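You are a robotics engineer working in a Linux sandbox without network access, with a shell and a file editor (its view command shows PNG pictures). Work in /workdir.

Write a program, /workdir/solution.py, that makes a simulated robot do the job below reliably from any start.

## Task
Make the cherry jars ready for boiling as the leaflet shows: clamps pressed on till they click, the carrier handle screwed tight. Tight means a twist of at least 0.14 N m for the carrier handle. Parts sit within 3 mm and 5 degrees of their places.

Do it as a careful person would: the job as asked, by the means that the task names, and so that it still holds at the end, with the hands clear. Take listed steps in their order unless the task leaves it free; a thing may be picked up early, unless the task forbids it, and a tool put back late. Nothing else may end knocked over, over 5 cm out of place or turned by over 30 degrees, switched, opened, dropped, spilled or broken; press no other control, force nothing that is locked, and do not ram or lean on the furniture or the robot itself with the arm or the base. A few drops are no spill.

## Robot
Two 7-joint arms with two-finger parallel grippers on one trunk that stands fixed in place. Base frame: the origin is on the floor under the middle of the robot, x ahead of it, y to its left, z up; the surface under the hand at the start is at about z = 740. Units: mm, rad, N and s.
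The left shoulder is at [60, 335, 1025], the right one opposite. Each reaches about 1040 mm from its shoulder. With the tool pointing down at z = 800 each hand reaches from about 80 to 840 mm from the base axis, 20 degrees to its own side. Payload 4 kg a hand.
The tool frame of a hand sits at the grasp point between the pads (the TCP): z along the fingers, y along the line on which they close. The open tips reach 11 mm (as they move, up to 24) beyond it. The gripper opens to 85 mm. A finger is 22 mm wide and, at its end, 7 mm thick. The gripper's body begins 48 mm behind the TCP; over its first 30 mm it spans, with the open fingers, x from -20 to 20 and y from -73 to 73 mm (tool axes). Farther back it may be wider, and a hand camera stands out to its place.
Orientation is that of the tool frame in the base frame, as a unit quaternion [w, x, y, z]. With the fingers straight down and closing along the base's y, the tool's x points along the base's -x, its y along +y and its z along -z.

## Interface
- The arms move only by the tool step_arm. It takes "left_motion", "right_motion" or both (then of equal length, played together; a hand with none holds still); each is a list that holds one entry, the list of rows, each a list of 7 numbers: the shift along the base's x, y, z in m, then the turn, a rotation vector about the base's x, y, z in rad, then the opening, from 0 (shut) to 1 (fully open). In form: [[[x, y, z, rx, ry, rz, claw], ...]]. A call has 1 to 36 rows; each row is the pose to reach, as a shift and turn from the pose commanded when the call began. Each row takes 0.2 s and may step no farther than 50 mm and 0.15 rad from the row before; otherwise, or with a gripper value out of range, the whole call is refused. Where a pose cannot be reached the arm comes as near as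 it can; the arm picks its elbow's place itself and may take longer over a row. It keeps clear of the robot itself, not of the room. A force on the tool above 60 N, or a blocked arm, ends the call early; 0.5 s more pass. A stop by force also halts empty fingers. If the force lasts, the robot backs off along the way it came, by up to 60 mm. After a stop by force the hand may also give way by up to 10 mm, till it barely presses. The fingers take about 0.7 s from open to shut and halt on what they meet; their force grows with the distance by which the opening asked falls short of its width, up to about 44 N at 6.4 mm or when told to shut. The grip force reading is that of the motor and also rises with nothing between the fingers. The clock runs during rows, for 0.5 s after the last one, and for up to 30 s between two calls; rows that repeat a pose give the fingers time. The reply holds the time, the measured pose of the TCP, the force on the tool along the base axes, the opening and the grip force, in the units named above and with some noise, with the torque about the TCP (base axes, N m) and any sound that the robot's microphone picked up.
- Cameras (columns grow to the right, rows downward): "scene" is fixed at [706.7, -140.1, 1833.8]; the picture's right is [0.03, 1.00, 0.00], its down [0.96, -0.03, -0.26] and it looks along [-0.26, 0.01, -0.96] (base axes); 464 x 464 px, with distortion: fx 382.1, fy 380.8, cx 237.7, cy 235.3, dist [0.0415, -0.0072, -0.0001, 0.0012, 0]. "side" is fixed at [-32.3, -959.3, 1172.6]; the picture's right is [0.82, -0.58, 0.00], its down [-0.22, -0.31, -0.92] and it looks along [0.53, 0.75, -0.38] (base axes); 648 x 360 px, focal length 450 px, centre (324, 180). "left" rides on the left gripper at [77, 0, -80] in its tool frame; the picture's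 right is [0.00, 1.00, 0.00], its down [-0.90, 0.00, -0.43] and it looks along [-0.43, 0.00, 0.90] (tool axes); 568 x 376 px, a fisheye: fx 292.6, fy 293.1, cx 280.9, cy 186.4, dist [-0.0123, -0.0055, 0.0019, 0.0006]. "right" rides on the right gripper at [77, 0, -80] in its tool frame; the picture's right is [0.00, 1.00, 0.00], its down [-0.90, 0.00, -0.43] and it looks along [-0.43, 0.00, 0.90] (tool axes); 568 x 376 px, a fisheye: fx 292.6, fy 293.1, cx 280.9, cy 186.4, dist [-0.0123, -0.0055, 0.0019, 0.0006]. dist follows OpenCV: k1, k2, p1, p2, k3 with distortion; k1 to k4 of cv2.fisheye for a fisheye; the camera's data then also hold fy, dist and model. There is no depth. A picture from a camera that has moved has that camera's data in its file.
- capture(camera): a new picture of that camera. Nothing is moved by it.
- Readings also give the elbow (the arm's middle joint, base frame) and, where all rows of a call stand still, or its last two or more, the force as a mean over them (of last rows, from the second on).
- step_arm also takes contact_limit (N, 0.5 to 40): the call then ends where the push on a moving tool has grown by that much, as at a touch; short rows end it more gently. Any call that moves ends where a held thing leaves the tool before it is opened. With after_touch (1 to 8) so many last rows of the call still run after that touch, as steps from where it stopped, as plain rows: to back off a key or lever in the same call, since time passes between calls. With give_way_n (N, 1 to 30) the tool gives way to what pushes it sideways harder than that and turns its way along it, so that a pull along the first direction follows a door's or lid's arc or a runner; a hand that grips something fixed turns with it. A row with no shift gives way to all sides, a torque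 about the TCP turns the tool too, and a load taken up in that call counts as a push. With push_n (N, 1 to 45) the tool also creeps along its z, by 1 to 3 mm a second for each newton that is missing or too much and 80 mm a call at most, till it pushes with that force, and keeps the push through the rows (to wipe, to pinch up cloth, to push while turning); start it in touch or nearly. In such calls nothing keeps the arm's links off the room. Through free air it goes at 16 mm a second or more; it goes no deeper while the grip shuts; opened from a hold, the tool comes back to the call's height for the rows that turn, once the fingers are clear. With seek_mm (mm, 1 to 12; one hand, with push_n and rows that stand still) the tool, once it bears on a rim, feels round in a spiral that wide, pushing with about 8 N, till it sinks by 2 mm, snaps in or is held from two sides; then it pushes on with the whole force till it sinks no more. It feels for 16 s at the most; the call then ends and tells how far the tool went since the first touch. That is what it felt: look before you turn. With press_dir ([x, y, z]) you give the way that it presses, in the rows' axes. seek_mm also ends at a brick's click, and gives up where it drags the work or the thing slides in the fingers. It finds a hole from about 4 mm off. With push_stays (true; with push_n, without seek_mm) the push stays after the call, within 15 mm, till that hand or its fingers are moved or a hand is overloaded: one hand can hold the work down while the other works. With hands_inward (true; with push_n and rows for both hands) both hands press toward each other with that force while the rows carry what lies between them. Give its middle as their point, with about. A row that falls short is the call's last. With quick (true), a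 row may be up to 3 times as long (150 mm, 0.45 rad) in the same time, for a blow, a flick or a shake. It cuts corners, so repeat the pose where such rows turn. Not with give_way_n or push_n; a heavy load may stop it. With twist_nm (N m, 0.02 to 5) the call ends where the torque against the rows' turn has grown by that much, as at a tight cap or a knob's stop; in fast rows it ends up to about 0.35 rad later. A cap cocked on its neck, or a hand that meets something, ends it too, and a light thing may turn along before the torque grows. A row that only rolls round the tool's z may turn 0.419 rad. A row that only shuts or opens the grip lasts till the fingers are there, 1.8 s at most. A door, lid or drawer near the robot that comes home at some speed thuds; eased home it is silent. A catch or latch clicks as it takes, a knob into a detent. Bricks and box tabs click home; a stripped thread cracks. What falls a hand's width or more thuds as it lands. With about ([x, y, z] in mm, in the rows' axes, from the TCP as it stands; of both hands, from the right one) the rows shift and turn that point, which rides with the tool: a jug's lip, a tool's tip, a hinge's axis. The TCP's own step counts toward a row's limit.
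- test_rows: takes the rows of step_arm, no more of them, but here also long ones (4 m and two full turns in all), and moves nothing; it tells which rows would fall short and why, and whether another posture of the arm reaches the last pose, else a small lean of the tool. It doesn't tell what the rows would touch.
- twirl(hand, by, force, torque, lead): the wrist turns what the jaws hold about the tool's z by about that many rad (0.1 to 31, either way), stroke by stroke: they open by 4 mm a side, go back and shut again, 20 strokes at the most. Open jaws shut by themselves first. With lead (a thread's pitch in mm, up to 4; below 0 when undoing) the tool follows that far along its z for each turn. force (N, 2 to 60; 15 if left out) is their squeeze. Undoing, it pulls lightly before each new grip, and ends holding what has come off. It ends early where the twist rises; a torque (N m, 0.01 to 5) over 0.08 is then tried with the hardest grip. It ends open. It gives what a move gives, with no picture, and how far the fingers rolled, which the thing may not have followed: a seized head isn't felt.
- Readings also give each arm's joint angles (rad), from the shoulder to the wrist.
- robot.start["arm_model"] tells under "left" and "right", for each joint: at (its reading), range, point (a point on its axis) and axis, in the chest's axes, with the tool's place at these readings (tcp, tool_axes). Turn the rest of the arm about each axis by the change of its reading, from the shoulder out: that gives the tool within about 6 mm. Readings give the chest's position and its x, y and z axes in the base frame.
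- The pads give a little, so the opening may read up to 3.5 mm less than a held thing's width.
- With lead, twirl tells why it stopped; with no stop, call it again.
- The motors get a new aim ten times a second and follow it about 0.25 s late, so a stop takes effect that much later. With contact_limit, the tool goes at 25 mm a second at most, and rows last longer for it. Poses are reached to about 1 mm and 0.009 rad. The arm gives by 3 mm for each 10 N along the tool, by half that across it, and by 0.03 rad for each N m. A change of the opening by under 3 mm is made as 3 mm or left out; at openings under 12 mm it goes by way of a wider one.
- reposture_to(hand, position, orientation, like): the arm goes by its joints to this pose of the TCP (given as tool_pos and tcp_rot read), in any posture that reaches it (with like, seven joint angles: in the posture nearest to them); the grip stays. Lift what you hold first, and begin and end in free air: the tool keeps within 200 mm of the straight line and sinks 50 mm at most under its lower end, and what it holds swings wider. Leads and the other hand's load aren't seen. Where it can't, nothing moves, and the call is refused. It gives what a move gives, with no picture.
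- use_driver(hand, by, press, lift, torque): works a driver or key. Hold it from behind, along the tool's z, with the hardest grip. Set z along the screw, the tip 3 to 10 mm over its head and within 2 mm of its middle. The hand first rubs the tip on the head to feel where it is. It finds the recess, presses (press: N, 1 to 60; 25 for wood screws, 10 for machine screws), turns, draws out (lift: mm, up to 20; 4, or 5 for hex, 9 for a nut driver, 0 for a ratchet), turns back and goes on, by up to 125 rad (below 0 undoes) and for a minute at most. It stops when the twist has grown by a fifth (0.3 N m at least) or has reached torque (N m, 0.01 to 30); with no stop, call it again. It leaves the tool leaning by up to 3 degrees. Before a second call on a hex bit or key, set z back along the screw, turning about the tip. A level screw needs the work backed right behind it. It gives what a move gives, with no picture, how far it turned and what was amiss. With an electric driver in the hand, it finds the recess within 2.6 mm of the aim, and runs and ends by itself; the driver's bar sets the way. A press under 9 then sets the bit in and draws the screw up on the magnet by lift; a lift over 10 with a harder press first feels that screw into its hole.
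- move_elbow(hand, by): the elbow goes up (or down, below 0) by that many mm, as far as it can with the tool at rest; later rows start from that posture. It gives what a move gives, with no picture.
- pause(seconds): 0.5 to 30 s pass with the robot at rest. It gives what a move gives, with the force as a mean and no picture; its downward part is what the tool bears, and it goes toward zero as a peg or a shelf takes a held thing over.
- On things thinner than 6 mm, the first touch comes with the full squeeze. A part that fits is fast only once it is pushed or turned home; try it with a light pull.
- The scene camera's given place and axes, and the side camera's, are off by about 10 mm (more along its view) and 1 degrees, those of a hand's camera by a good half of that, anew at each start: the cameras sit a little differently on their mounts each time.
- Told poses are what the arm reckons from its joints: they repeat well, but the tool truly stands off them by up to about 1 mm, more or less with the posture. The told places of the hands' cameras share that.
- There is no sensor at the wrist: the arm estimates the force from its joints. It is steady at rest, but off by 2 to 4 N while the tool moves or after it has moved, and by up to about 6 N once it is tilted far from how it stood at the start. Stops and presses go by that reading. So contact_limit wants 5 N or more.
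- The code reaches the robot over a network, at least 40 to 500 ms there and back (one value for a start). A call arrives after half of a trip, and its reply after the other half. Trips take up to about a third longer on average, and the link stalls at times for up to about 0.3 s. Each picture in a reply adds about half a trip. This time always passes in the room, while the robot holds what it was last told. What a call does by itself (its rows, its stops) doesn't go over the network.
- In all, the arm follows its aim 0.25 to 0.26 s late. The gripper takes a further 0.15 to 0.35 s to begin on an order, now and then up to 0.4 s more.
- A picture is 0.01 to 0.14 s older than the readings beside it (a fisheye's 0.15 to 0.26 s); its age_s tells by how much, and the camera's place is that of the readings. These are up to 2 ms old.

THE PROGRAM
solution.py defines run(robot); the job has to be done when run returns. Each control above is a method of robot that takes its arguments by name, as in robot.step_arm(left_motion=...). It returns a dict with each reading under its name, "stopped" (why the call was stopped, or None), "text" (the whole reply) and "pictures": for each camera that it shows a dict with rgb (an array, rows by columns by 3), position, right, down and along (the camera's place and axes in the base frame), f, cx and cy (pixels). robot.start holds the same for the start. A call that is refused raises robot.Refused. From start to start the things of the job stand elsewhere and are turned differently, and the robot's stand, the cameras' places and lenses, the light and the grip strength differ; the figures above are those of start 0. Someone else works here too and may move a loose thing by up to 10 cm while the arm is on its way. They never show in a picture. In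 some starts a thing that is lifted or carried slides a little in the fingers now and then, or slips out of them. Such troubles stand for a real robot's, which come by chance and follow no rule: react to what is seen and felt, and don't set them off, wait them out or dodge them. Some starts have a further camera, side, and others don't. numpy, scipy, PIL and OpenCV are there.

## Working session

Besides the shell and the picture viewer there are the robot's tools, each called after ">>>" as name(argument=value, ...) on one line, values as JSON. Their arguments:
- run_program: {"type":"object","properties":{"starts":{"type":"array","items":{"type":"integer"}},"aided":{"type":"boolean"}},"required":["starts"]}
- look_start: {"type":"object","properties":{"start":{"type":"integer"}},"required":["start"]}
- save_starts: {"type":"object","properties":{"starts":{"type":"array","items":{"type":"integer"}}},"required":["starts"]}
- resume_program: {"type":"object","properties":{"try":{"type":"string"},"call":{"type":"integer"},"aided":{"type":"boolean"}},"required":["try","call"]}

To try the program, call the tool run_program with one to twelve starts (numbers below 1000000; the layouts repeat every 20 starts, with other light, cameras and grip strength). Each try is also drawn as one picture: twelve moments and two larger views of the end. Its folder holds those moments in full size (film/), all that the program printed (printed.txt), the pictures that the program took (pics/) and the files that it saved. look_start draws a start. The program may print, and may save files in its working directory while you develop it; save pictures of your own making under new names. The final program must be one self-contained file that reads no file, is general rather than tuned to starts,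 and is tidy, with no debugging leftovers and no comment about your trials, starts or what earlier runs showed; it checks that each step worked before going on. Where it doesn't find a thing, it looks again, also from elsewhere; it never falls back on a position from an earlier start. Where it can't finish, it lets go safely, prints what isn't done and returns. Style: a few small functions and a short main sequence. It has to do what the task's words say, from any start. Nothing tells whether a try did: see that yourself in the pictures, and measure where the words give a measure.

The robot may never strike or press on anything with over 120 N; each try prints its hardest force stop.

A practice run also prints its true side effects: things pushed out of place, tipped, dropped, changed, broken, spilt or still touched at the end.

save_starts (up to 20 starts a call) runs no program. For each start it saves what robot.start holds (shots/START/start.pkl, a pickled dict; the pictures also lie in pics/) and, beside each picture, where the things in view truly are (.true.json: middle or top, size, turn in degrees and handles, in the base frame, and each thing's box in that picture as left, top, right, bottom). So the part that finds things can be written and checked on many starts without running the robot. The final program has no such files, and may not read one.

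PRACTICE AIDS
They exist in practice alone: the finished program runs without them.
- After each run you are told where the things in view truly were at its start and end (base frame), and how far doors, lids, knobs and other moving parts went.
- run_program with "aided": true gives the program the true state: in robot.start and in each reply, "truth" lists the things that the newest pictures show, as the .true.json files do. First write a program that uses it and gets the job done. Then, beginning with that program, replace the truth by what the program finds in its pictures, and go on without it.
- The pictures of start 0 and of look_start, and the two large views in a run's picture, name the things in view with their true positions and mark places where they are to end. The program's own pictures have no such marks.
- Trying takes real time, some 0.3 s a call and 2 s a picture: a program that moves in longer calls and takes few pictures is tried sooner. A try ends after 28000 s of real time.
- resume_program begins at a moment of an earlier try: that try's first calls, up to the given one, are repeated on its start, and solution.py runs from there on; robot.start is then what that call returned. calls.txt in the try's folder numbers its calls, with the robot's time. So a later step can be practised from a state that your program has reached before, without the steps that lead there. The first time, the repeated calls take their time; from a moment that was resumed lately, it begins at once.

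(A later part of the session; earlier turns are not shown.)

```bash
cd /workdir && cat src/c_view.py src/d_kinds.py
```

```text
# ---------------------------------------------------------------- pictures

def ramp(values, low, high):
    return np.clip((values - low) / (high - low), 0, 1)


def colours(rgb):
    """How well each pixel fits each named look, judged against the counter's wood."""
    logs = np.log(cv2.GaussianBlur(rgb, (0, 0), 0.8) + 8)
    red, green, blue = np.moveaxis(logs, -1, 0)
    woody = (red - blue > 0.25) & (abs(red - green - 0.22) < 0.17) & (green > blue + 0.1) & (green > 4.3)
    usual = np.median(logs[woody], axis=0) if woody.sum() > 2000 else np.float32([5.2, 5.0, 4.7])
    red, green, blue = np.moveaxis(logs - usual, -1, 0)
    cool, pale = green - red, blue - green
    clipped = (rgb[..., 0] > 248) & (rgb[..., 2] < 225)
    cool[clipped] = np.minimum(cool[clipped], 0)
    wood = ramp(np.hypot(cool, pale), 0.18, 0.1) * ramp(green, -1.0, -0.7)
    grey = ramp(pale, 0.1, 0.2) * ramp(abs(cool - 0.2), 0.22, 0.12)
    lines = [cv2.morphologyEx(image, cv2.MORPH_TOPHAT, np.ones((7, 7))) for image in (0.5 * blue, cool + pale)]
    dark = ramp(green, -0.35, -0.65)
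    reddish = np.maximum(ramp(cool, -0.13, -0.25), 0.7 * grey * ramp(cool, 0.24, 0.18))
    return {"wood": wood, "other": 1 - wood, "grey": grey, "dark": dark, "red": reddish,
            "cherry": np.maximum(reddish, 0.8 * np.maximum(dark, grey)),
            "pit": ramp(cv2.morphologyEx(green, cv2.MORPH_BLACKHAT, np.ones((41, 41))), 0.3, 0.55),
            "green": np.maximum(ramp(cool, 0.22, 0.3), 0.8 * grey * ramp(green, -0.1, 0.1)),
            "glint": cv2.dilate(ramp(np.maximum(*lines), 0.05, 0.12), np.ones((3, 3)))}


def edge_field(rgb):
    """The edges' strength and doubled direction per pixel, each edge scaled to its own contrast."""
    smooth = cv2.GaussianBlur(np.sqrt(rgb / rgb.mean()), (0, 0), 0.9)
    dx, dy = cv2.Scharr(smooth, -1, 1, 0) / 32, cv2.Scharr(smooth, -1, 0, 1) / 32
    peak = cv2.blur(cv2.dilate((dx * dx + dy * dy).sum(-1), np.ones((3, 3))), (3, 3))
    return np.dstack([(dx * dx - dy * dy).sum(-1), (2 * dx * dy).sum(-1)]) / (peak[..., None] + 0.012 ** 2)


def read(image, u, v):
    """The image's values at these tables of columns and rows."""
    return np.concatenate([cv2.remap(image, u[i:i + 30000], v[i:i + 30000], cv2.INTER_LINEAR)
                           for i in range(0, len(u), 30000)])


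class View:
    """A picture from a hand's camera, with the fingers blanked out unless they are asked for."""

    def __init__(self, arm, fingers=False):
        self.lens = arm.robot.capture(camera=arm.side)["pictures"][arm.side]
        self.arm, self.tool = arm, arm.pose
        self.told = arm.pose @ CAMERA
        self.told[:3, :3] = np.column_stack([self.lens[axis] for axis in ("right", "down", "along")])
        rgb = self.lens["rgb"].astype(np.float32)
        clear = self.unhidden(rgb.shape[:2], [] if fingers else finger_blocks(arm.width))
        self.colours = {name: fit * clear for name, fit in colours(rgb).items()}
        sharp = edge_field(rgb) * clear[..., None]
        self.edges = [sharp] + [cv2.GaussianBlur(sharp, (0, 0), blur) * (1 + blur / 2) for blur in (1.2, 3)]

    @property
    def eye(self):
        return (self.told @ self.arm.mount)[:3, 3]

    def pixels(self, poses, points):
        """Columns and rows of the points, for each pose."""
        precision = np.float32 if poses.ndim > 2 else float
        relative = (inv(self.told @ self.arm.mount) @ poses).astype(precision)
        points = np.column_stack([points, np.ones(len(points))]).astype(precision).T
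        x, y, z = (relative[..., axis, :] @ points for axis in range(3))
        off = np.sqrt(x * x + y * y) + 1e-6
        angle = np.arctan2(off, z)
        scale = angle * np.polyval(np.float32([*self.lens["dist"][::-1], 1]), angle * angle) / off
        return x * scale * self.lens["f"] + self.lens["cx"], y * scale * self.lens["fy"] + self.lens["cy"]

    def unhidden(self, size, blocks):
        """1 inside the lens' circle, except on these blocks of the hand."""
        mask = np.zeros(size, np.float32)
        cv2.circle(mask, (round(self.lens["cx"]), round(self.lens["cy"])), round(1.02 * self.lens["f"]), 1, -1)
        for corners in blocks:
            outline = np.column_stack(self.pixels(self.tool, corners))
            cv2.fillConvexPoly(mask, cv2.convexHull(outline.round().astype(np.int32)), 0)
        return mask

    def share(self, colour, poses, points):
        """For each pose, the share of the points that have this look."""
        return read(self.colours[colour], *self.pixels(poses.reshape(-1, 4, 4), points)).mean(-1)

    def match(self, outline, poses, softness=0):
        """For each pose, how well the outline's strokes lie along the edges, from 0 to 1."""
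        (u, v), (u2, v2) = self.pixels(poses, outline.mean(1)), self.pixels(poses, outline[:, 1])
        du, dv, field = u2 - u, v2 - v, read(self.edges[softness], u, v)
        along = field[..., 0] * (dv * dv - du * du) - field[..., 1] * 2 * du * dv
        return (along / (du * du + dv * dv + 1e-9)).mean(-1)


def fit(sights, guess, spread, pivot, marks=(), doubt=0.01):
    """The pose near the guess that best suits these pairs of a view and an outline, and its match.

    The spread is the leeway in shifts along and turns about the pivot's axes.
    """
    spread, dice = np.array(spread, float), np.random.default_rng(0)
    mean, scatter, held = np.zeros(6), np.eye(6), inv(pivot) @ guess
    for softness in (2, 2, 1, 1, 1, 0, 0, 0, 0):
        tries = dice.multivariate_normal(mean, scatter, 70 * np.count_nonzero(spread)) * (spread > 0)
        poses = pivot @ nudge(tries * spread) @ held
        merit = np.mean([view.match(outline, poses, softness) + sum(view.share(c, poses, at) for c, at in marks)
                         for view, outline in sights], axis=0)
        best = tries[np.argsort(doubt * (tries ** 2).sum(1) - merit)[:len(tries) // 14]]
        mean, scatter = best.mean(0), 0.15 * scatter + 1.2 * np.cov(best.T)
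    pose = pivot @ nudge(mean * spread) @ held
    return pose, np.mean([view.match(outline, pose[None]) for view, outline in sights])


def strokes(*lines, length=3.0):
    """Polylines, cut into short strokes: the form in which outlines are matched."""
    out = []
    for line in lines:
        line = np.array(line, float)
        for a, b in zip(line, line[1:]):
            ends = np.linspace(a, b, max(round(norm(b - a) / length), 1) + 1)
            out += zip(ends, ends[1:])
    return np.array(out)


def arc(radius, z, start=0, end=360, count=None):
    """Points on a level circle about the z axis."""
    angle = np.radians(np.linspace(start, end, count or max(round(radius * (end - start) / 200), 8) + 1))
    return np.column_stack([radius * np.cos(angle), radius * np.sin(angle), np.full(len(angle), z)])


def spots(radius, z, count):
    return arc(radius, z, count=count + 1)[1:]



# ------------------------------------------------------------------- parts

@dataclass(eq=False)
class Aspect:
    """How a part looks from its top or from its side."""
    outline: np.ndarray     # of a round part: with the eye toward its +x
    marks: list             # (colour, points): its core, what is round that, and more


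@dataclass(eq=False)
class Kind:
    """A kind of part, in its own frame: upright, with the origin in the middle of its foot."""
    name: str
    turns: int              # how many turns about its z axis leave it the same
    solids: list            # (half length, half width, corner radius, bottom, top)
    top: Aspect = None
    side: Aspect = None
    rests: list = field(default_factory=lambda: [shift()])  # how it can lie on the counter, the usual way first
    grasps: tuple = ()      # (tool pose, width), good for putting it into its place
    makeshifts: tuple = ()  # further grasps, only good for setting it down on the way
    least: float = 0.2      # the least match that counts as seeing it
    sway: float = 2.0       # how far it may turn between the pads
    slack: float = 0.0      # how far short of a grasp the finger tips may land

    def alike(self, poses):
        """The same poses, in all turns that make no difference."""
        return every(poses, turn("z", np.arange(self.turns) * 360 / self.turns))

    def from_above(self, pose):
        return self.top if upright(pose) or not self.side else self.side

    def core(self, pose):
        """The middle of what tells the part from other things."""
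        return apply(pose, self.from_above(pose).marks[0][1]).mean(0)

    def ends(self, pose):
        return apply(pose, [(0, 0, self.solids[0][3]), (0, 0, self.solids[-1][4])])

    def middle(self, pose):
        return self.ends(pose).mean(0)

    def seen_from(self, view, pose):
        """The view, and the outline that the part shows in it."""
        eye = apply(inv(pose), [view.eye])[0]
        over = eye - [0, 0, self.solids[-1][4]]
        aside = norm(over[:2]) if self.turns == ROUND else abs(over[1])
        aspect = self.top if over[2] > 0.66 * aside or not self.side else self.side
        facing = heading(eye) if self.turns == ROUND else 180 * (self.turns == 2 and eye[1] < 0)
        outline = apply(turn("z", facing), aspect.outline)
        along, sight = outline[:, 1] - outline[:, 0], outline[:, 0] - eye
        return view, outline[abs((along * sight).sum(1)) < 0.93 * norm(along, axis=1) * norm(sight, axis=1)]


@dataclass(eq=False)
class Part:
    kind: Kind
    pose: np.ndarray
    fitted: bool = False
    drawn: bool = False     # a ring that has been drawn out on its rails
    clicked: bool = False   # a clamp that has snapped on

    def sits_at(self, pose):
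        off = self.kind.alike(inv(pose) @ self.pose)
        twisted = self.kind.turns < ROUND and abs(heading(off[:, :3, 0])).min() > 5
        return norm(off[0, :3, 3]) < 3 and off[0, 2, 2] > np.cos(np.radians(4)) and not twisted


@dataclass(eq=False)
class Find:
    kind: Kind
    pose: np.ndarray
    score: float
    eye: np.ndarray


def both_sides(*lines):
    return [np.array(line) * [1, side, 1] for line in lines for side in (1, -1)]


def clamp_profile(out):
    """The clamp's sheet as seen edge on, moved outward by so much."""
    leg = np.array([(34.5 + out, 7, 1), (31.75 + out, 7, 5), (31.75 + out, 7, 24 + out)])
    loop = np.array([(10.3 + out, 7, 25), (10.3 + out, 7, 36.5 + out)])
    return [np.vstack([half, half[::-1] * [-1, 1, 1]]) for half in (leg, loop)]


def clamp_top(end):
    """One half of the clamp as seen from its top."""
    lines = [[(10.8, 6.7, 24.3), (32.4, 6.7, 24.3), (32.4, -6.7, 24.3), (10.8, -6.7, 24.3)],
             [(0, 6.7, 36.7), (10.8, 6.7, 36.7), (10.8, -6.7, 36.7), (0, -6.7, 36.7)],
             [(0, 6.7, 24.3), (10.8, 6.7, 24.3)], [(33, 6.7, 22.3), (33, 6.7, 5), (33.8, 6.7, 1)]]
    return [np.array(line) * [end, 1, 1] for line in lines]


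def handle_profile(out):
    """The sides of the handle's shaft and knob, moved outward by so much."""
    return both_sides([(0, 9 + out, 0), (0, 9 + out, 100)], [(0, 16.5 + out, 104), (0, 16.5 + out, 123)])


def across(ys, zs):
    """A grid of points in the plane through a round part's axis that faces the eye."""
    return np.array([(0, y, z) for y in ys for z in zs])


def cylinder(radius, bottom, top):
    return radius, radius, radius, bottom, top


def grasps(width, tips, yaws=(0,), rolls=(0, 180)):
    """Grasps that put the finger tips at (x, y, z) with a lean, in these turns of the part and of the wrist."""
    tools = [turn("z", yaw) @ shift(*tip) @ pointing(0, lean) @ turn("z", roll)
             for *tip, lean in tips for yaw in yaws for roll in rolls]
    return tuple((tool @ shift(z=-tip_reach(width)), width) for tool in tools)


ROUND = 24
REACH = np.array([(150, -800), (890, 450)])
SUPPORTS = [0, 10, 22, 36, 50, 64, 78, 92]
FINGERS = strokes(*both_sides([(10.6, 49.6, -26), (10.6, 49.6, 8), (10.6, 44.4, 8), (10.6, 44.4, -26)],
                              [(6.4, 42.4, 10.2), (-8.2, 42.4, 10.2)], [(-10.2, 42.4, 8), (-10.2, 42.4, -26)]), length=2)
HOLES = every(turn("z", [30, 150, 270]), turn("z", [0, 9, -9, 0, 18, -18]) @ shift([45, 65, 65, 87, 87, 87], 0, 10))
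HOLE = strokes(arc(4.15, 0))
THERMOMETER_SIDE = [arc(8.7, 97.4, -80, 80), arc(8, 49, -80, 80),
                    *both_sides([(0, 9, 56), (0, 9, 100)], [(0, 3.7, 5), (0, 3.7, 35)])]

CARRIER = Kind(
    "carrier", 3, [cylinder(105, 0, 10), cylinder(96, 10, 28)],
    Aspect(apply(HOLES, HOLE.reshape(-1, 3)).reshape(-1, 2, 3),
           [("grey", np.vstack([spots(100, 10, 12), spots(20, 10, 4)])), ("wood", spots(118, 10, 16)),
            ("pit", HOLES[:, :3, 3])]),
    least=0.3)
JAR = Kind(
    "jar", ROUND, [cylinder(30, 0, 83)],
    Aspect(strokes(arc(30, 75.3), arc(21.5, 71), arc(26.5, 0, -60, 60)),
           [("red", np.vstack([spots(19, 71, 8), spots(8, 71, 3)])), ("wood", spots(38, 75, 12))]),
    Aspect(strokes(*both_sides([(0, 23, 6), (0, 23, 66)], [(0, 27, 2), (0, 27, 68)], [(0, 22, 78), (0, 22, 82)],
                               arc(30, 76, 50, 90)),
                   arc(22, 2, -80, 80), arc(22, 70, -80, 80), arc(22, 83, -80, 80)),
           [("cherry", across([-17, 0, 17], [10, 28, 46, 64])),
            ("wood", np.vstack([across([-36, 36], [5, 28, 52, 75]), across([-12, 12], [-16, 98])])),
            ("other", across([-17, -9, 9, 17], [75, 80]))]),
    [shift(), shift(z=28.7) @ turn("y", -87.6) @ shift(z=-41)],
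    grasps(59, [(0, 0, 56, 0), (4.9, 0, 56.6, 15), (9.5, 0, 58.5, 30)]),
    grasps(54, [(-7.8, 0, 33, -45), (-11, 0, 38, -70), (-12, 0, 40, -88), (-11, 0, 42, -110)]),
    sway=0.7)
RING = Kind(
    "ring", 1, [cylinder(29, 0, 2)],
    Aspect(strokes(arc(29.2, 1, 12, 348), arc(23.3, 1), [(30, 5, 1), (38.2, 5, 1), (38.2, -5, 1), (30, -5, 1)]),
           [("red", spots(26, 1, 12)), ("wood", spots(55, -10, 12)), ("red", [(32, 0, 1), (35, 2, 1), (35, -2, 1)]),
            ("wood", spots(14, 0, 6))]),
    rests=[shift(z=22), shift()],
    grasps=grasps(10, [(42, 0, -8, 0), (44, 0, -8, 12), (46.5, 0, -7, 24), (42.5, 0, -7, -12)], rolls=[0]),
    makeshifts=grasps(8, [(0, 26, -6, 0)], range(-45, 226, 45)),
    sway=3, slack=12)
LID = Kind(
    "lid", ROUND, [cylinder(29, 0, 11)],
    Aspect(strokes(arc(27.5, 11, 90, 270), arc(28.75, 0, -90, 90)),
           [("green", np.vstack([spots(25, 8, 12), spots(10, 11, 3)])), ("wood", spots(37, 6, 12))]),
    grasps=grasps(58, [(0, 0, 2.1, 0), (0, 0, 3.8, 12)]))
CLAMP = Kind(
    "clamp", 2, [(36, 7, 0, 0, 25), (11, 7, 0, 24, 37)],
    Aspect(strokes(*clamp_top(1), *clamp_top(-1)),
           [("grey", spots(4, 36.7, 6)), ("wood", [(x, y, 24.3) for x in (-42, -25, 25, 42) for y in (-16, 16)]),
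            ("grey", [(x, y, 24.3) for x in (-28, -18, 18, 28) for y in (-3, 3)])]),
    Aspect(strokes(*clamp_profile(1), *clamp_profile(-1)),
           [("glint", [(0, 7, 24)]), ("wood", spots(22, 0, 12)[:, [0, 2, 1]] * [2, 1, 1.4] + [0, -7, 24]),
            ("glint", strokes(*clamp_profile(0), length=8).mean(1))]),
    [shift(y=24, z=7) @ turn("x", 90), shift()],
    grasps(22, [(0, 0, 25.5, 0), (1, 0, 27, 15)], [-90]),
    grasps(22, [(-2.3, 0, 30.8, 45), (1.5, 0, 36.5, 70), (5.3, 0, 36.8, 90), (1.5, 0, 41.5, 110)], [-90])
    + grasps(14.5, [(5.3, 0, 30, 90)], [-90], (90, 270)) + grasps(14.5, [(1.5, 0, 30, 90)], [-110, -70], (90, 270)))
HANDLE = Kind(
    "handle", ROUND, [cylinder(9, 0, 104), cylinder(16.5, 104, 128)],
    Aspect(strokes(arc(14, 128), arc(7.1, 128), arc(16.2, 104, -80, 80), *both_sides([(0, 9, 0), (0, 9, 50)]),
                   arc(9, 0, -90, 90)),
           [("dark", np.vstack([spots(14, 118, 8), spots(3, 128, 3)])), ("wood", spots(30, 116, 12))]),
    Aspect(strokes(*handle_profile(0), arc(9, 0, -90, 90), arc(16.5, 104, -90, 90), arc(14, 128, -90, 90)),
           [("dark", spots(11, 0, 8)[:, [2, 0, 1]] + [0, 0, 116]),
            ("wood", spots(30, 0, 12)[:, [2, 0, 1]] + [0, 0, 116]), ("grey", across([0], range(6, 100, 12))),
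            ("other", strokes(*handle_profile(-2), length=12).mean(1)),
            ("wood", strokes(*handle_profile(3), length=12).mean(1))]),
    [shift(z=17.5) @ turn("y", -85.7) @ shift(z=-116), shift()],
    grasps(33, [(0, 0, 107, 0)], rolls=[0]),
    grasps(33, [(-7.8, 0, 108.1, -45)]) + grasps(18, [(-7.5, 0, z, -86) for z in (12, 70)])
    + grasps(33, [(-7, 0, 113, -86)], [-22, 22]))
THERMOMETER = Kind(
    "thermometer", ROUND, [cylinder(4, 0, 49), cylinder(9, 49, 106)],
    Aspect(strokes(arc(6.3, 106), arc(8.7, 103.3, 90, 270), *THERMOMETER_SIDE),
           [("red", spots(6, 103, 6)), ("wood", spots(17, 100, 12)), ("grey", across([0], [56, 66]))]),
    Aspect(strokes(arc(6.3, 106, -80, 80), *THERMOMETER_SIDE),
           [("red", across([-5, 5], [98, 103])), ("wood", across([-15, 15], [60, 80, 100])),
            ("grey", across([-3, 3], [58, 72, 86]))]),
    [shift(z=5), shift(z=9) @ turn("y", -90) @ shift(z=-100)],
    grasps(18, [(0, 0, 76, 0), (4, 0, 76, 15), (1, 0, 76, -45)]),
    grasps(18, [(-3, 0, 74, -70), (-7, 0, 74, -90)]) + grasps(8, [(-3, 0, 25, -90)]))
BLOCK = Kind(
    "block", 1, [(65, 30, 0, 0, 35)],
    Aspect(strokes(arc(10.25, 35) + [35, 0, 0], [(65, 30, 35), (-65, 30, 35), (-65, -30, 35), (65, -30, 35), (65, 30, 35)]),
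           [("pit", spots(7, 35, 6) + [35, 0, 0]), ("wood", spots(16, 35, 12) + [35, 0, 0]),
            ("other", [(-40, 0, 35), (-40, 0, 70)])]),
    rests=[shift(-35)])
RAILS = Kind("rails", 1, [(42, 45, 0, -22, 0)])
NEEDED = [CARRIER, BLOCK, HANDLE] + 3 * [JAR, RING, LID, CLAMP]


def upright(pose):
    return pose[2, 2] > 0.7


def inside(place, area):
    return (area[0] < place[:2]).all() and (place[:2] < area[1]).all()


def clearance(points, parts):
    """Each point's distance from the nearest of these parts."""
    nearest = np.full(points.shape[:-1], 999.0)
    for part in parts:
        x, y, z = np.moveaxis(apply(inv(part.pose), points), -1, 0)
        for length, width, corner, bottom, top in part.kind.solids:
            aside = np.hypot(np.maximum(abs(x) - length + corner, 0), np.maximum(abs(y) - width + corner, 0)) - corner
            nearest = np.minimum(nearest, np.hypot(np.maximum(aside, 0), z - np.clip(z, bottom, top)))
    return nearest


def likeness(views, marks, poses):
    """For each pose, how well the colours there agree with the marks."""
    shares = [view.share(colour, poses, points) for colour, points in marks for view in views]
    return np.prod(shares, axis=0) ** (1 / len(shares))


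def locate(views, kind, guess, leeway=3.0, tilt=0.0):
    """The pose of a part near the guess, and how well its outline matches; without tilt it rests as guessed."""
    aspect = kind.from_above(guess)
    turning = leeway * (kind.turns < ROUND or not upright(guess))
    pivot = shift(*apply(guess, aspect.outline.mean((0, 1))[None])[0])
    sights = [kind.seen_from(view, guess) for view in views]
    return fit(sights, guess, [leeway, leeway, tilt / 2, tilt, tilt, turning], pivot, aspect.marks[2:])


def sighting(views, kind, guess, leeway):
    """Like locate, but the colour of the part's core counts in the score."""
    pose, match = locate(views, kind, guess, leeway)
    return pose, match * (1 + likeness(views, kind.from_above(guess).marks[:1], pose)[0]) / 2


def search(views, kind, rest, middle, radius):
    """The parts of this kind, resting like this, that the views may show near this place."""
    steps, marks = np.arange(-radius, radius + 1, 3.0), kind.from_above(rest).marks
    grid = shift(middle[0] + steps[:, None], middle[1] + steps, TABLE).reshape(-1, 4, 4)
    core, around = (likeness(views, [(colour, apply(rest, points))], grid) for colour, points in marks[:2])
    likely = np.argsort(-core * around)[:min(800, 1 + np.sum((core > 0.55) & (around > 0.4)))]
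    poses = every(grid[likely], turn("z", np.arange(0, 360 / kind.turns if upright(rest) else 360, 4)) @ rest)
    alike = likeness(views, marks, poses)
    poses, found = poses[np.argsort(-alike)[:min(3000, np.sum(alike > 0.55))]], []
    if len(poses):
        promise = likeness(views, marks, poses) + 0.5 * views[0].match(kind.from_above(rest).outline, poses, 2)
        poses = poses[np.argsort(-promise)]
    while len(poses) and len(found) < 7:
        pose, match = locate(views, kind, poses[0])
        found.append(Find(kind, pose, match * likeness(views, marks, poses[0])[0] ** 3, views[0].eye))
        reversed_ = poses[:, :3, 2] @ poses[0, :3, 2] < -0.9
        poses = poses[reversed_ | (gap(poses @ inv(rest), poses[0] @ inv(rest)) > 30)]
    return found


def triangulate(views, kind, middle, known, area):
    """The pose of a part near this place as two views show it, also where other parts prop it up."""
    for view in views:
        view.colours["wood"] = np.maximum(view.colours["wood"], 0.75)
    fellows = [kind.core(part.pose) for part in known if part.kind is kind]
    finds = [(find, support) for support in SUPPORTS for rest in kind.rests
             for find in search(views, kind, shift(z=support) @ rest, middle, 180)
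             if inside(find.pose[:3, 3], area) and all(norm(kind.core(find.pose) - core) > 25 for core in fellows)]
    options = []
    for find, support in sorted(finds, key=lambda pair: -pair[0].score)[:6]:
        tilted = locate(views, kind, locate(views, kind, find.pose, 4, 12)[0], 2, 4)
        for (pose, match), propped in ((locate(views, kind, find.pose), support > 0), (tilted, True)):
            score = match * likeness(views, kind.from_above(pose).marks, pose)[0]
            room = clearance(np.linspace(*kind.ends(pose), 5), known).min()
            if score > 0.27 and (room < 35 or not propped):
                options.append((score * (0.85 if pose is tilted[0] else 1) * (0.85 if room < 8 else 1), pose))
    if not options:
        raise Lost(f"the {kind.name} is not near where it was")
    return max(options, key=lambda option: option[0])[1]


def pick_out(finds, wanted, known, area):
    """The wanted parts among the finds: the best attested first, and none in line with a known part."""
    def attested(find):
        others = [f for f in finds if f.kind is find.kind and norm(f.eye - find.eye) > 50]
        return find.score + 0.9 * max([f.score for f in others if gap(f.pose, find.pose) < 12], default=0)

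    parts, wanted = [], list(wanted)
    for find in sorted(finds, key=attested, reverse=True):
        core = find.kind.core(find.pose)
        sight = np.linspace(find.eye, find.eye + (core - find.eye) * (find.eye[2] - TABLE) / (find.eye[2] - core[2]), 100)
        free = clearance(sight, [p for p in known + parts if p.kind is not BLOCK]).min() > 3
        if find.kind in wanted and attested(find) > 0.15 and free and inside(core, area):
            parts.append(Part(find.kind, find.pose))
            wanted.remove(find.kind)
    return parts
```

```bash
cd /workdir && cat src/e_bench.py src/f_job.py
```

```text
# ---------------------------------------------------------------- planning

SPARE = 17.0            # how much wider than a part the fingers open
HOVER = 50.0            # how far over a grasp the hand stops to look
REGRASP = 6.0           # the cost of setting a part down on the way


@dataclass
class Seat:
    """A place for a part: its pose on a base part, and how deep it goes in."""
    base: Part
    offset: np.ndarray
    depth: float

    @property
    def pose(self):
        return self.base.pose @ self.offset


def effort(arm, tools, width, obstacles):
    """How awkward or cramped it is for the hand to stand at these poses; infinite where it cannot."""
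    cost = np.maximum(arm.strain(tools), arm.strain(shift(z=HOVER) @ tools)) + 2 * np.hypot(*tools[:, :2, 2].T)
    cost += np.where(tools[:, 2, 2] > -0.65, np.inf, 4 * abs(tools[:, 2, 1]))
    open_to = np.isfinite(cost)
    centres, radii = hand_balls(width + SPARE)
    centres = apply(tools[open_to], centres)
    room = (clearance(centres, obstacles) - radii).min(1)
    room[(centres[..., 2] - radii).min(1) < TABLE - 1] = 0
    back = (centres[..., 0] + radii - 0.5 * (centres[..., 2] - TABLE)).max(1) - np.maximum(tools[open_to, 0, 3] + 30, 670)
    cost[open_to] += np.where(room < 2, np.inf, np.maximum(14 - room, 0) / 3) + np.maximum(back, 0) / 8
    return cost


def holds(arm, kind, poses, obstacles):
    """By pose and grasp: the least effort of holding the part there, and the part's turn that gives it."""
    if len(poses) == 1:
        below = kind.core(poses[0]) - np.outer(np.arange(0, 100, 5), [0, 0, 1])
        obstacles = [part for part in obstacles if clearance(below, [part]).min() > 0]
    turned = (kind.alike(poses) if upright(poses[0]) or len(poses) == 1 else poses).reshape(len(poses), -1, 4, 4)
    costs = [effort(arm, every(turned, grasp @ shift(z=-kind.slack)), width, obstacles)
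             for grasp, width in kind.grasps + kind.makeshifts]
    costs = np.stack(costs, -1).reshape(len(poses), -1, len(costs))
    return costs.min(1), turned[np.arange(len(poses))[:, None], costs.argmin(1)]


def finishing(arm, kind, pose, obstacles):
    """Like holds, for a part's final place, where makeshifts will not do."""
    costs, turned = holds(arm, kind, pose[None], obstacles)
    costs[:, len(kind.grasps):] = np.inf
    return costs, turned


def stopovers(kind, others):
    """Sets of poses in which the part could be set down on the free middle of the counter."""
    front = min(part.pose[0, 3] for part in others)
    places = shift(np.arange(front + 45, front + 310, 33)[:, None], np.arange(-450, 200, 35), TABLE).reshape(-1, 4, 4)
    places = places[clearance(places[:, :3, 3] + [0, 0, 8], others) > (80 if kind is HANDLE else 55)]
    turned = every(places, turn("z", np.arange(0, 360, 30)))
    lying = [turned @ shift(*-kind.middle(rest)[:2]) @ rest for rest in kind.rests if not upright(rest)]
    return lying if kind is THERMOMETER else lying + [turned if kind.turns < ROUND else places]


def next_carry(arms, part, goal, stops, others):
    """The first carry on the easiest way to the goal: arm, grasp, the part's turn for it, and where it goes."""
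    kind, grips = part.kind, part.kind.grasps + part.kind.makeshifts
    rows = [[holds(arm, kind, poses, others) for arm in arms] for poses in [part.pose[None]] + stops if len(poses)]
    last = finishing(arms[0], kind, goal, others)
    rows.append([last] + (len(arms) - 1) * [(last[0] + np.inf, last[1])])
    costs, poses = (np.vstack([np.hstack([cell[i] for cell in row]) for row in rows]) for i in (0, 1))
    costs += (gap(poses, part.pose) + gap(poses, goal)) / 800
    left = np.append(np.full(len(costs) - 1, np.inf), 0)
    for _ in range(3):
        onward = (costs + left[:, None])[1:].min(0)
        left[:-1] = (costs + onward).min(1)[:-1] + REGRASP
    hold = (costs[0] + onward).argmin()
    if np.isinf(left[0]):
        raise Setback(f"there is no way to take the {kind.name} to its place")
    stop = 1 + (costs[:, hold] + left)[1:].argmin()
    return arms[hold // len(grips)], grips[hold % len(grips)], poses[0, hold], poses[stop, hold]


# ----------------------------------------------------------------- the job

LOOKOUTS = {"left": [(440, 190), (590, 160), (500, -60)],
            "right": [(400, -560), (600, -490), (440, -330), (670, -230), (480, -40)]}
FEELERS = [(0, 0, 0), *spots(1.1, 0, 5), *spots(2.3, 0, 7)]


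@dataclass
class Load:
    """A part in a hand: how it is held, and where it came from."""
    part: Part
    grasp: np.ndarray
    width: float
    origin: np.ndarray

    def hang(self, tool):
        """How far below the TCP the part reaches at most, with the tool at this pose."""
        pose = tool @ inv(self.grasp)
        return tool[2, 3] - self.part.kind.ends(pose)[:, 2].min() + (10 if upright(pose) else 30)


class Bench:
    """The two arms and what is known of the parts."""

    def __init__(self, robot):
        self.robot, self.parts, self.area = robot, [], REACH
        self.right, self.left = self.arms = Arm(robot, "right"), Arm(robot, "left")

    def the(self, kind):
        return next(part for part in self.parts if part.kind is kind)

    def without(self, part):
        """All parts but this one and what is fitted to it."""
        return [p for p in self.parts if p is not part and not (p.fitted and part and part.kind is CARRIER)]

    def headroom(self, arm, goal):
        """The height that clears all parts on the hand's way to the goal."""
        way = np.linspace(arm.pose[:2, 3], goal[:2, 3], 20)
        tops = [part.kind.ends(part.pose)[:, 2].max() for part in self.without(arm.load and arm.load.part)
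                if norm(way - part.pose[:2, 3], axis=1).min() < 180]
        return max(tops + [TABLE + 40]) + 25

    def go(self, arm, goal, opening=None, hang=30.0):
        """Park the other arm and travel to the goal, so high that what hangs below the hand clears all parts."""
        for other in self.arms:
            if other is not arm and gap(other.pose, other.rest) > 20:
                other.travel(other.rest, self.headroom(other, other.rest) + 50)
        arm.travel(goal, self.headroom(arm, goal) + hang, opening)

    def view_of(self, arms, part, offset, yaw):
        """Bring one of these hands to where its camera looks down on the part, and take a picture."""
        yaws, leans = (a.ravel() for a in np.meshgrid(np.arange(0, 360, 10), np.arange(-30, 41, 10)))
        tools = shift(*part.pose[:3, 3]) @ pointing(yaws, leans) @ shift(*offset)
        costs = np.array([effort(arm, tools, 70, self.parts) + abs(wrap(yaws - yaw)) / 30 for arm in arms])
        if np.isinf(costs).all():
            raise Lost(f"the {part.kind.name} is out of sight")
        arm = arms[costs.min(1).argmin()]
        self.go(arm, tools[costs.min(0).argmin()], FULL_OPENING, 60)
        return View(arm)

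    def survey(self, wanted, known, rests):
        """Look the counter over with both hands until the wanted parts are found, in so many of their rests."""
        finds = []
        for aside, height in ((0, 1030), (45, 1000), (-45, 1000)):
            for arm in (self.left, self.right):
                for x, y in LOOKOUTS[arm.side]:
                    lookout = shift(x - abs(aside), y + aside, height) @ pointing(90 * arm.sign, -10)
                    self.go(arm, lookout, FULL_OPENING, 150)
                    if not arm.aligned:
                        self.align_camera(arm)
                    view = View(arm)
                    finds += [find for kind in set(wanted) for rest in kind.rests[:rests]
                              for find in search([view], kind, rest, view.eye, 330)]
            parts = pick_out(finds, wanted, known, self.area)
            if len(parts) == len(wanted):
                return parts
        raise Setback("not all parts can be found")

    def take_stock(self):
        self.parts = self.survey(NEEDED, [], 1)
        self.parts += [Part(RAILS, part.pose) for part in self.parts if part.kind is RING]
        self.parts.append(Part(THERMOMETER, self.the(BLOCK).pose @ shift(-40, 0, 5)))
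        places = np.array([part.pose[:2, 3] for part in self.parts])
        self.area = np.array([places.min(0) - [50, 110], np.minimum(places.max(0) + 110, REACH[1])])

    def align_camera(self, arm):
        """Find how the camera sits on its mount from where it sees the fingers."""
        view = View(arm, fingers=True)
        seen, match = fit([(view, FINGERS)], view.tool, [6, 6, 6, 0, 0, 0], view.tool, doubt=0)
        if match > 0.45:
            arm.mount, arm.aligned = inv(view.told) @ view.tool @ inv(seen) @ view.told, True

    def sight_holes(self, carrier, offset, yaw):
        """A view of the carrier, the holes that are clear in it, and their pixels."""
        view = self.view_of([self.right], carrier, offset, yaw)
        self.look(view, carrier, 5)
        fits = [fit([(view, HOLE)], hole, [1, 1, 0, 0, 0, 0], hole) for hole in carrier.pose @ HOLES]
        holes, matches = map(np.array, zip(*fits))
        return view, HOLES[matches > 0.55, :3, 3], np.array(view.pixels(shift(), holes[matches > 0.55, :3, 3]))

    def calibrate(self):
        """Refine the right camera's mount and the carrier's pose from its holes, seen from all round."""
        arm, carrier = self.right, self.the(CARRIER)
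        sights = [self.sight_holes(carrier, offset, yaw) for offset, yaw in
                  (((-10, 100, -150), -60), ((60, 0, -210), -130), ((-10, -100, -150), -220), ((0, 0, -130), -300))]
        mount, pose, lens = arm.mount, carrier.pose, inv(sights[0][0].tool) @ sights[0][0].told

        def misses(change):
            arm.mount = inv(lens) @ nudge(change[:6]) @ lens @ mount
            carrier.pose = pose @ shift(*change[6:8]) @ turn("z", change[8])
            pixels = [(view.pixels(carrier.pose, holes) - seen).ravel() for view, holes, seen in sights]
            return np.concatenate(pixels + [5 * change[:3]])

        best = least_squares(misses, np.zeros(9), loss="soft_l1", f_scale=0.5).x
        if np.percentile(abs(misses(best)), 85) > 0.7:
            arm.mount, carrier.pose = mount, pose
            raise Setback("the views of the carrier do not agree")

    def look(self, view, part, leeway=3.0):
        """Bring the part's pose up to date from a view; what is fitted to the carrier goes with it."""
        kind, core = part.kind, part.kind.core(part.pose)
        pose, score = sighting([view], kind, part.pose, leeway)
        if kind is not CARRIER or score < 0.2:
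            finds = search([view], kind, shift(*-core[:2], -TABLE) @ part.pose, core, 160)
            for found in pick_out(finds, [kind], self.without(part), self.area):
                alike = kind.alike(found.pose) if upright(found.pose) else found.pose[None]
                elsewhere, better = sighting([view], kind, alike[(alike[:, :3, 0] @ pose[:3, 0]).argmax()], leeway)
                if better > 1.15 * score:
                    pose, score = elsewhere, better
        if score > kind.least:
            for other in self.parts:
                if kind is CARRIER and other.fitted:
                    other.pose = pose @ inv(part.pose) @ other.pose
            part.pose = pose
        elif kind is not CARRIER:
            raise Lost(f"the {kind.name} is not where it was")

    def inspect(self, part, lead, yaw):
        """Find the part from two places over the lead."""
        first = self.view_of(self.arms, lead, (0, -50, -190), yaw)
        if part.kind is CARRIER:
            return self.look(first, part)
        second = self.view_of([first.arm], lead, (0, 50, -190), yaw)
        part.pose = triangulate([first, second], part.kind, lead.pose[:2, 3], self.without(part), self.area)

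    def find_again(self, part, attempt):
        """Look for a part where it was last; failing that, and at every third attempt, all over the counter."""
        if attempt % 3:
            with suppress(Lost):
                return self.inspect(part, part, 90 + 70 * attempt)
        self.inspect(part, self.survey([part.kind], self.without(part), 2)[0], 90 + 70 * attempt)

    def draw_out(self, ring, grasp):
        """Hook a ring with shut fingers and slide it along its rails till its tab is past their ends."""
        arm = self.right
        hook = shift(z=-4) @ pointing(0, np.degrees(np.arcsin(grasp[0, 2])) / 2) @ shift(z=-tip_reach(0))
        arm.move(ring.pose @ shift(z=20) @ hook, opening=0)
        if not arm.move(ring.pose @ hook, step=5, contact_limit=6):
            arm.move(ring.pose @ shift(26) @ hook, ring.pose @ shift(23) @ hook, step=4)
            ring.pose = ring.pose @ shift(14)
        ring.drawn = True
        arm.lift(30)

    def grip(self, arm, part, grasp, width):
        """Lower the fingers round the part, as far as what it lies on lets them, and shut them."""
        tool = part.pose @ grasp
        touched = arm.move(tool @ shift(z=-15), tool, step=5, contact_limit=7)
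        short = max((inv(arm.pose) @ tool)[2, 3], 0) if touched else 0
        if short > part.kind.slack + 3:
            raise Setback(f"the fingers met something on their way to the {part.kind.name}")
        arm.move(opening=0)
        if abs(arm.width - width) > 4:
            raise Setback(f"the fingers did not close on the {part.kind.name}")
        arm.load = Load(part, grasp @ shift(z=-short), width, part.pose)

    def take(self, arm, part, grasp, width):
        """Grip the part; False if it turns out to lie elsewhere, which calls for a new plan."""
        planned = part.pose
        self.go(arm, shift(z=HOVER) @ part.pose @ grasp, width + SPARE)
        self.look(View(arm), part)
        if gap(part.pose, planned) > 10 or part.pose[:3, 2] @ planned[:3, 2] < 0.97:
            return False
        if part.kind is RING and not part.drawn:
            self.draw_out(part, grasp)
            return False
        planned = part.pose
        arm.move(shift(z=32) @ part.pose @ grasp)
        self.look(View(arm), part, 1.5)
        if gap(part.pose, planned) > 3:
            return False
        self.grip(arm, part, grasp, width)
        return True

    def carry(self, arm, seat):
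        """Carry the load to over the seat; returns the tool's pose in the part's frame, as seen there."""
        part, grasp = arm.load.part, arm.load.grasp
        goal = seat.pose @ grasp
        hang = max(arm.load.hang(tool) for tool in (arm.aim, goal))
        rise = max(self.headroom(arm, goal) + hang - goal[2, 3], seat.depth + 20)
        self.go(arm, shift(z=rise) @ goal, hang=hang)
        view = View(arm)
        guess, spread = view.tool @ inv(grasp), [2, 0.7, 3, 0.7, part.kind.sway, 0.7]
        held, _ = fit([part.kind.seen_from(view, guess)], guess, spread, view.tool, doubt=0.015)
        return inv(held) @ view.tool

    def set_down(self, arm, seat):
        """Carry the load to the seat and lower it in, feeling round if it catches on a rim."""
        part, grasp = arm.load.part, self.carry(arm, seat)
        if seat.base.kind:
            arm.move(shift(z=seat.depth + 20) @ seat.pose @ grasp)
            self.look(View(arm), self.the(CARRIER), 1.5)
        for feeler in FEELERS:
            tool = shift(*feeler) @ seat.pose @ grasp
            arm.move(shift(z=seat.depth + 4) @ tool)
            arm.move(shift(z=-seat.depth / 4) @ tool, step=2.5, contact_limit=5)
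            if arm.pose[2, 3] - tool[2, 3] < seat.depth / 2:
                part.pose = seat.pose
                return
            arm.move(shift(z=seat.depth + 4) @ tool)
        raise Setback(f"the {part.kind.name} does not go into its place")

    def release(self, arm):
        width, arm.load = arm.width, None
        arm.move(opening=min(width + SPARE, FULL_OPENING))
        arm.lift(HOVER)

    def let_go(self):
        """Put back what a hand still holds, note where a part left a hand, and get the hands clear."""
        for arm in self.arms:
            load = arm.load
            if load and abs(arm.width - load.width) < 4 and "left the tool" not in arm.stopped:
                with suppress(Setback):
                    self.set_down(arm, Seat(Part(None, load.origin), shift(), 30))
            if load:
                load.part.pose = shift(*(arm.pose @ inv(load.grasp) - load.part.pose)[:2, 3]) @ load.part.pose
            if gap(arm.pose, arm.rest) > 20:
                self.release(arm)

    def bring(self, part, seat):
        """Take the part to its seat, setting it down on the way as needed; ends with it still held."""
        for _ in range(12):
            others = self.without(part)
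            arm, grasp, part.pose, pose = next_carry(self.arms, part, seat.pose, stopovers(part.kind, others), others)
            if not self.take(arm, part, *grasp):
                continue
            if part.kind is HANDLE and gap(part.pose, seat.pose) < 4:
                return
            if gap(pose, seat.pose) < 1:
                return self.set_down(arm, replace(seat, offset=inv(seat.base.pose) @ pose))
            self.set_down(arm, Seat(Part(None, pose), shift(), 14 + part.kind.slack))
            self.release(arm)
        raise Setback(f"the {part.kind.name} did not get to its place")

    def press_home(self, arm):
        """Push the held clamp down until it clicks."""
        clamp = arm.load.part
        arm.sounds.clear()
        arm.lift(-40, step=2.5, contact_limit=36)
        arm.move(arm.pose)
        self.release(arm)
        clamp.clicked = "snap" in "".join(arm.sounds[-1:])
        if not clamp.clicked:
            raise Setback("the clamp did not click")

    def screw_tight(self, arm):
        """Turn the held handle on its stud till it is tight."""
        arm.load = None
        for _ in range(5):
            arm.call(self.robot.twirl, hand=arm.side, by=12, force=25, torque=0.2, lead=1.25)
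            if "torque asked" in arm.stopped:
                return self.release(arm)
        raise Setback("the handle did not come tight")

    def check(self, part, seat):
        """See that the part, now let go, sits in its seat."""
        view, kind = View(self.right), part.kind
        self.look(view, self.the(CARRIER), 1.5)
        spread = [2, 2, 2, 3, 3, 2] if kind is RING else [2, 2, 0, 0, 0, 2 * (kind is CLAMP)]
        part.pose, match = fit([kind.seen_from(view, seat.pose)], seat.pose, spread, seat.pose)
        if match < kind.least or not part.sits_at(seat.pose):
            raise Setback(f"the {kind.name} does not sit in its place")

    def install(self, part, seat):
        """Bring the part to its seat unless it is there, fasten it and check it."""
        fasten = {CLAMP: self.press_home, HANDLE: self.screw_tight}.get(part.kind)
        if part.clicked or part.sits_at(seat.pose) and not fasten:
            self.view_of([self.right], part, (0, 0, -110), 180)
        else:
            self.bring(part, seat)
            (fasten or self.release)(self.right)
        self.check(part, seat)
        part.fitted = True

    def persist(self, part, step, *details):
        """Do a step on a part; after a setback let go, find the part again and begin the step anew."""
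        for attempt in range(8):
            try:
                if attempt:
                    self.let_go()
                    self.find_again(part, attempt)
                return step(*details)
            except Setback as setback:
                print(f"Setback: {setback}.")
        raise Setback(f"nothing helped with the {part.kind.name}")


def assembly(carrier, jars):
    """The leaflet's steps, as (kind, seat); jars are the jars in the three cups."""
    for angle in (90, 210, 330):
        yield JAR, Seat(carrier, turn("z", angle) @ shift(64, 0, 10) @ turn("z", -angle), 18)
    for jar, tab in zip(jars, (90, -90, -90)):
        yield RING, Seat(jar, shift(z=76) @ turn("z", tab), 7)
    for jar in jars:
        yield LID, Seat(jar, shift(z=78), 6)
    for jar in jars:
        yield CLAMP, Seat(jar, shift(z=68), 22)
    yield HANDLE, Seat(carrier, shift(z=14), 14)
    yield THERMOMETER, Seat(carrier, shift(z=90), 52)


def handiest_turn(arm, carrier):
    """Of the carrier's three like turns, the one in which the hand reaches all seats most easily."""
    def cost(pose):
        base, jars, total = Part(CARRIER, pose), [], 0
        for kind, seat in assembly(base, jars):
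            total += min(finishing(arm, kind, seat.pose, [])[0].min(), 100)
            if kind is JAR:
                jars.append(Part(JAR, seat.pose))
        return total

    return min(CARRIER.alike(carrier.pose), key=cost)


def do_job(bench):
    bench.take_stock()
    carrier, jars = bench.the(CARRIER), []
    bench.persist(carrier, bench.calibrate)
    carrier.pose = handiest_turn(bench.right, carrier)
    for kind, seat in assembly(carrier, jars):
        part = min((p for p in bench.parts if p.kind is kind and not p.fitted), key=lambda p: gap(p.pose, seat.pose))
        bench.persist(part, bench.install, part, seat)
        if kind is JAR:
            jars.append(part)
    bench.right.lift(40)


def run(robot):
    bench = Bench(robot)
    try:
        do_job(bench)
        print("The jars are ready for boiling.")
    except Setback as setback:
        with suppress(Setback):
            bench.let_go()
        left = [part.kind.name for part in bench.parts if part.kind.grasps and not part.fitted]
        print(f"Given up: {setback}. Not in place: {', '.join(left) or 'everything'}.")
```

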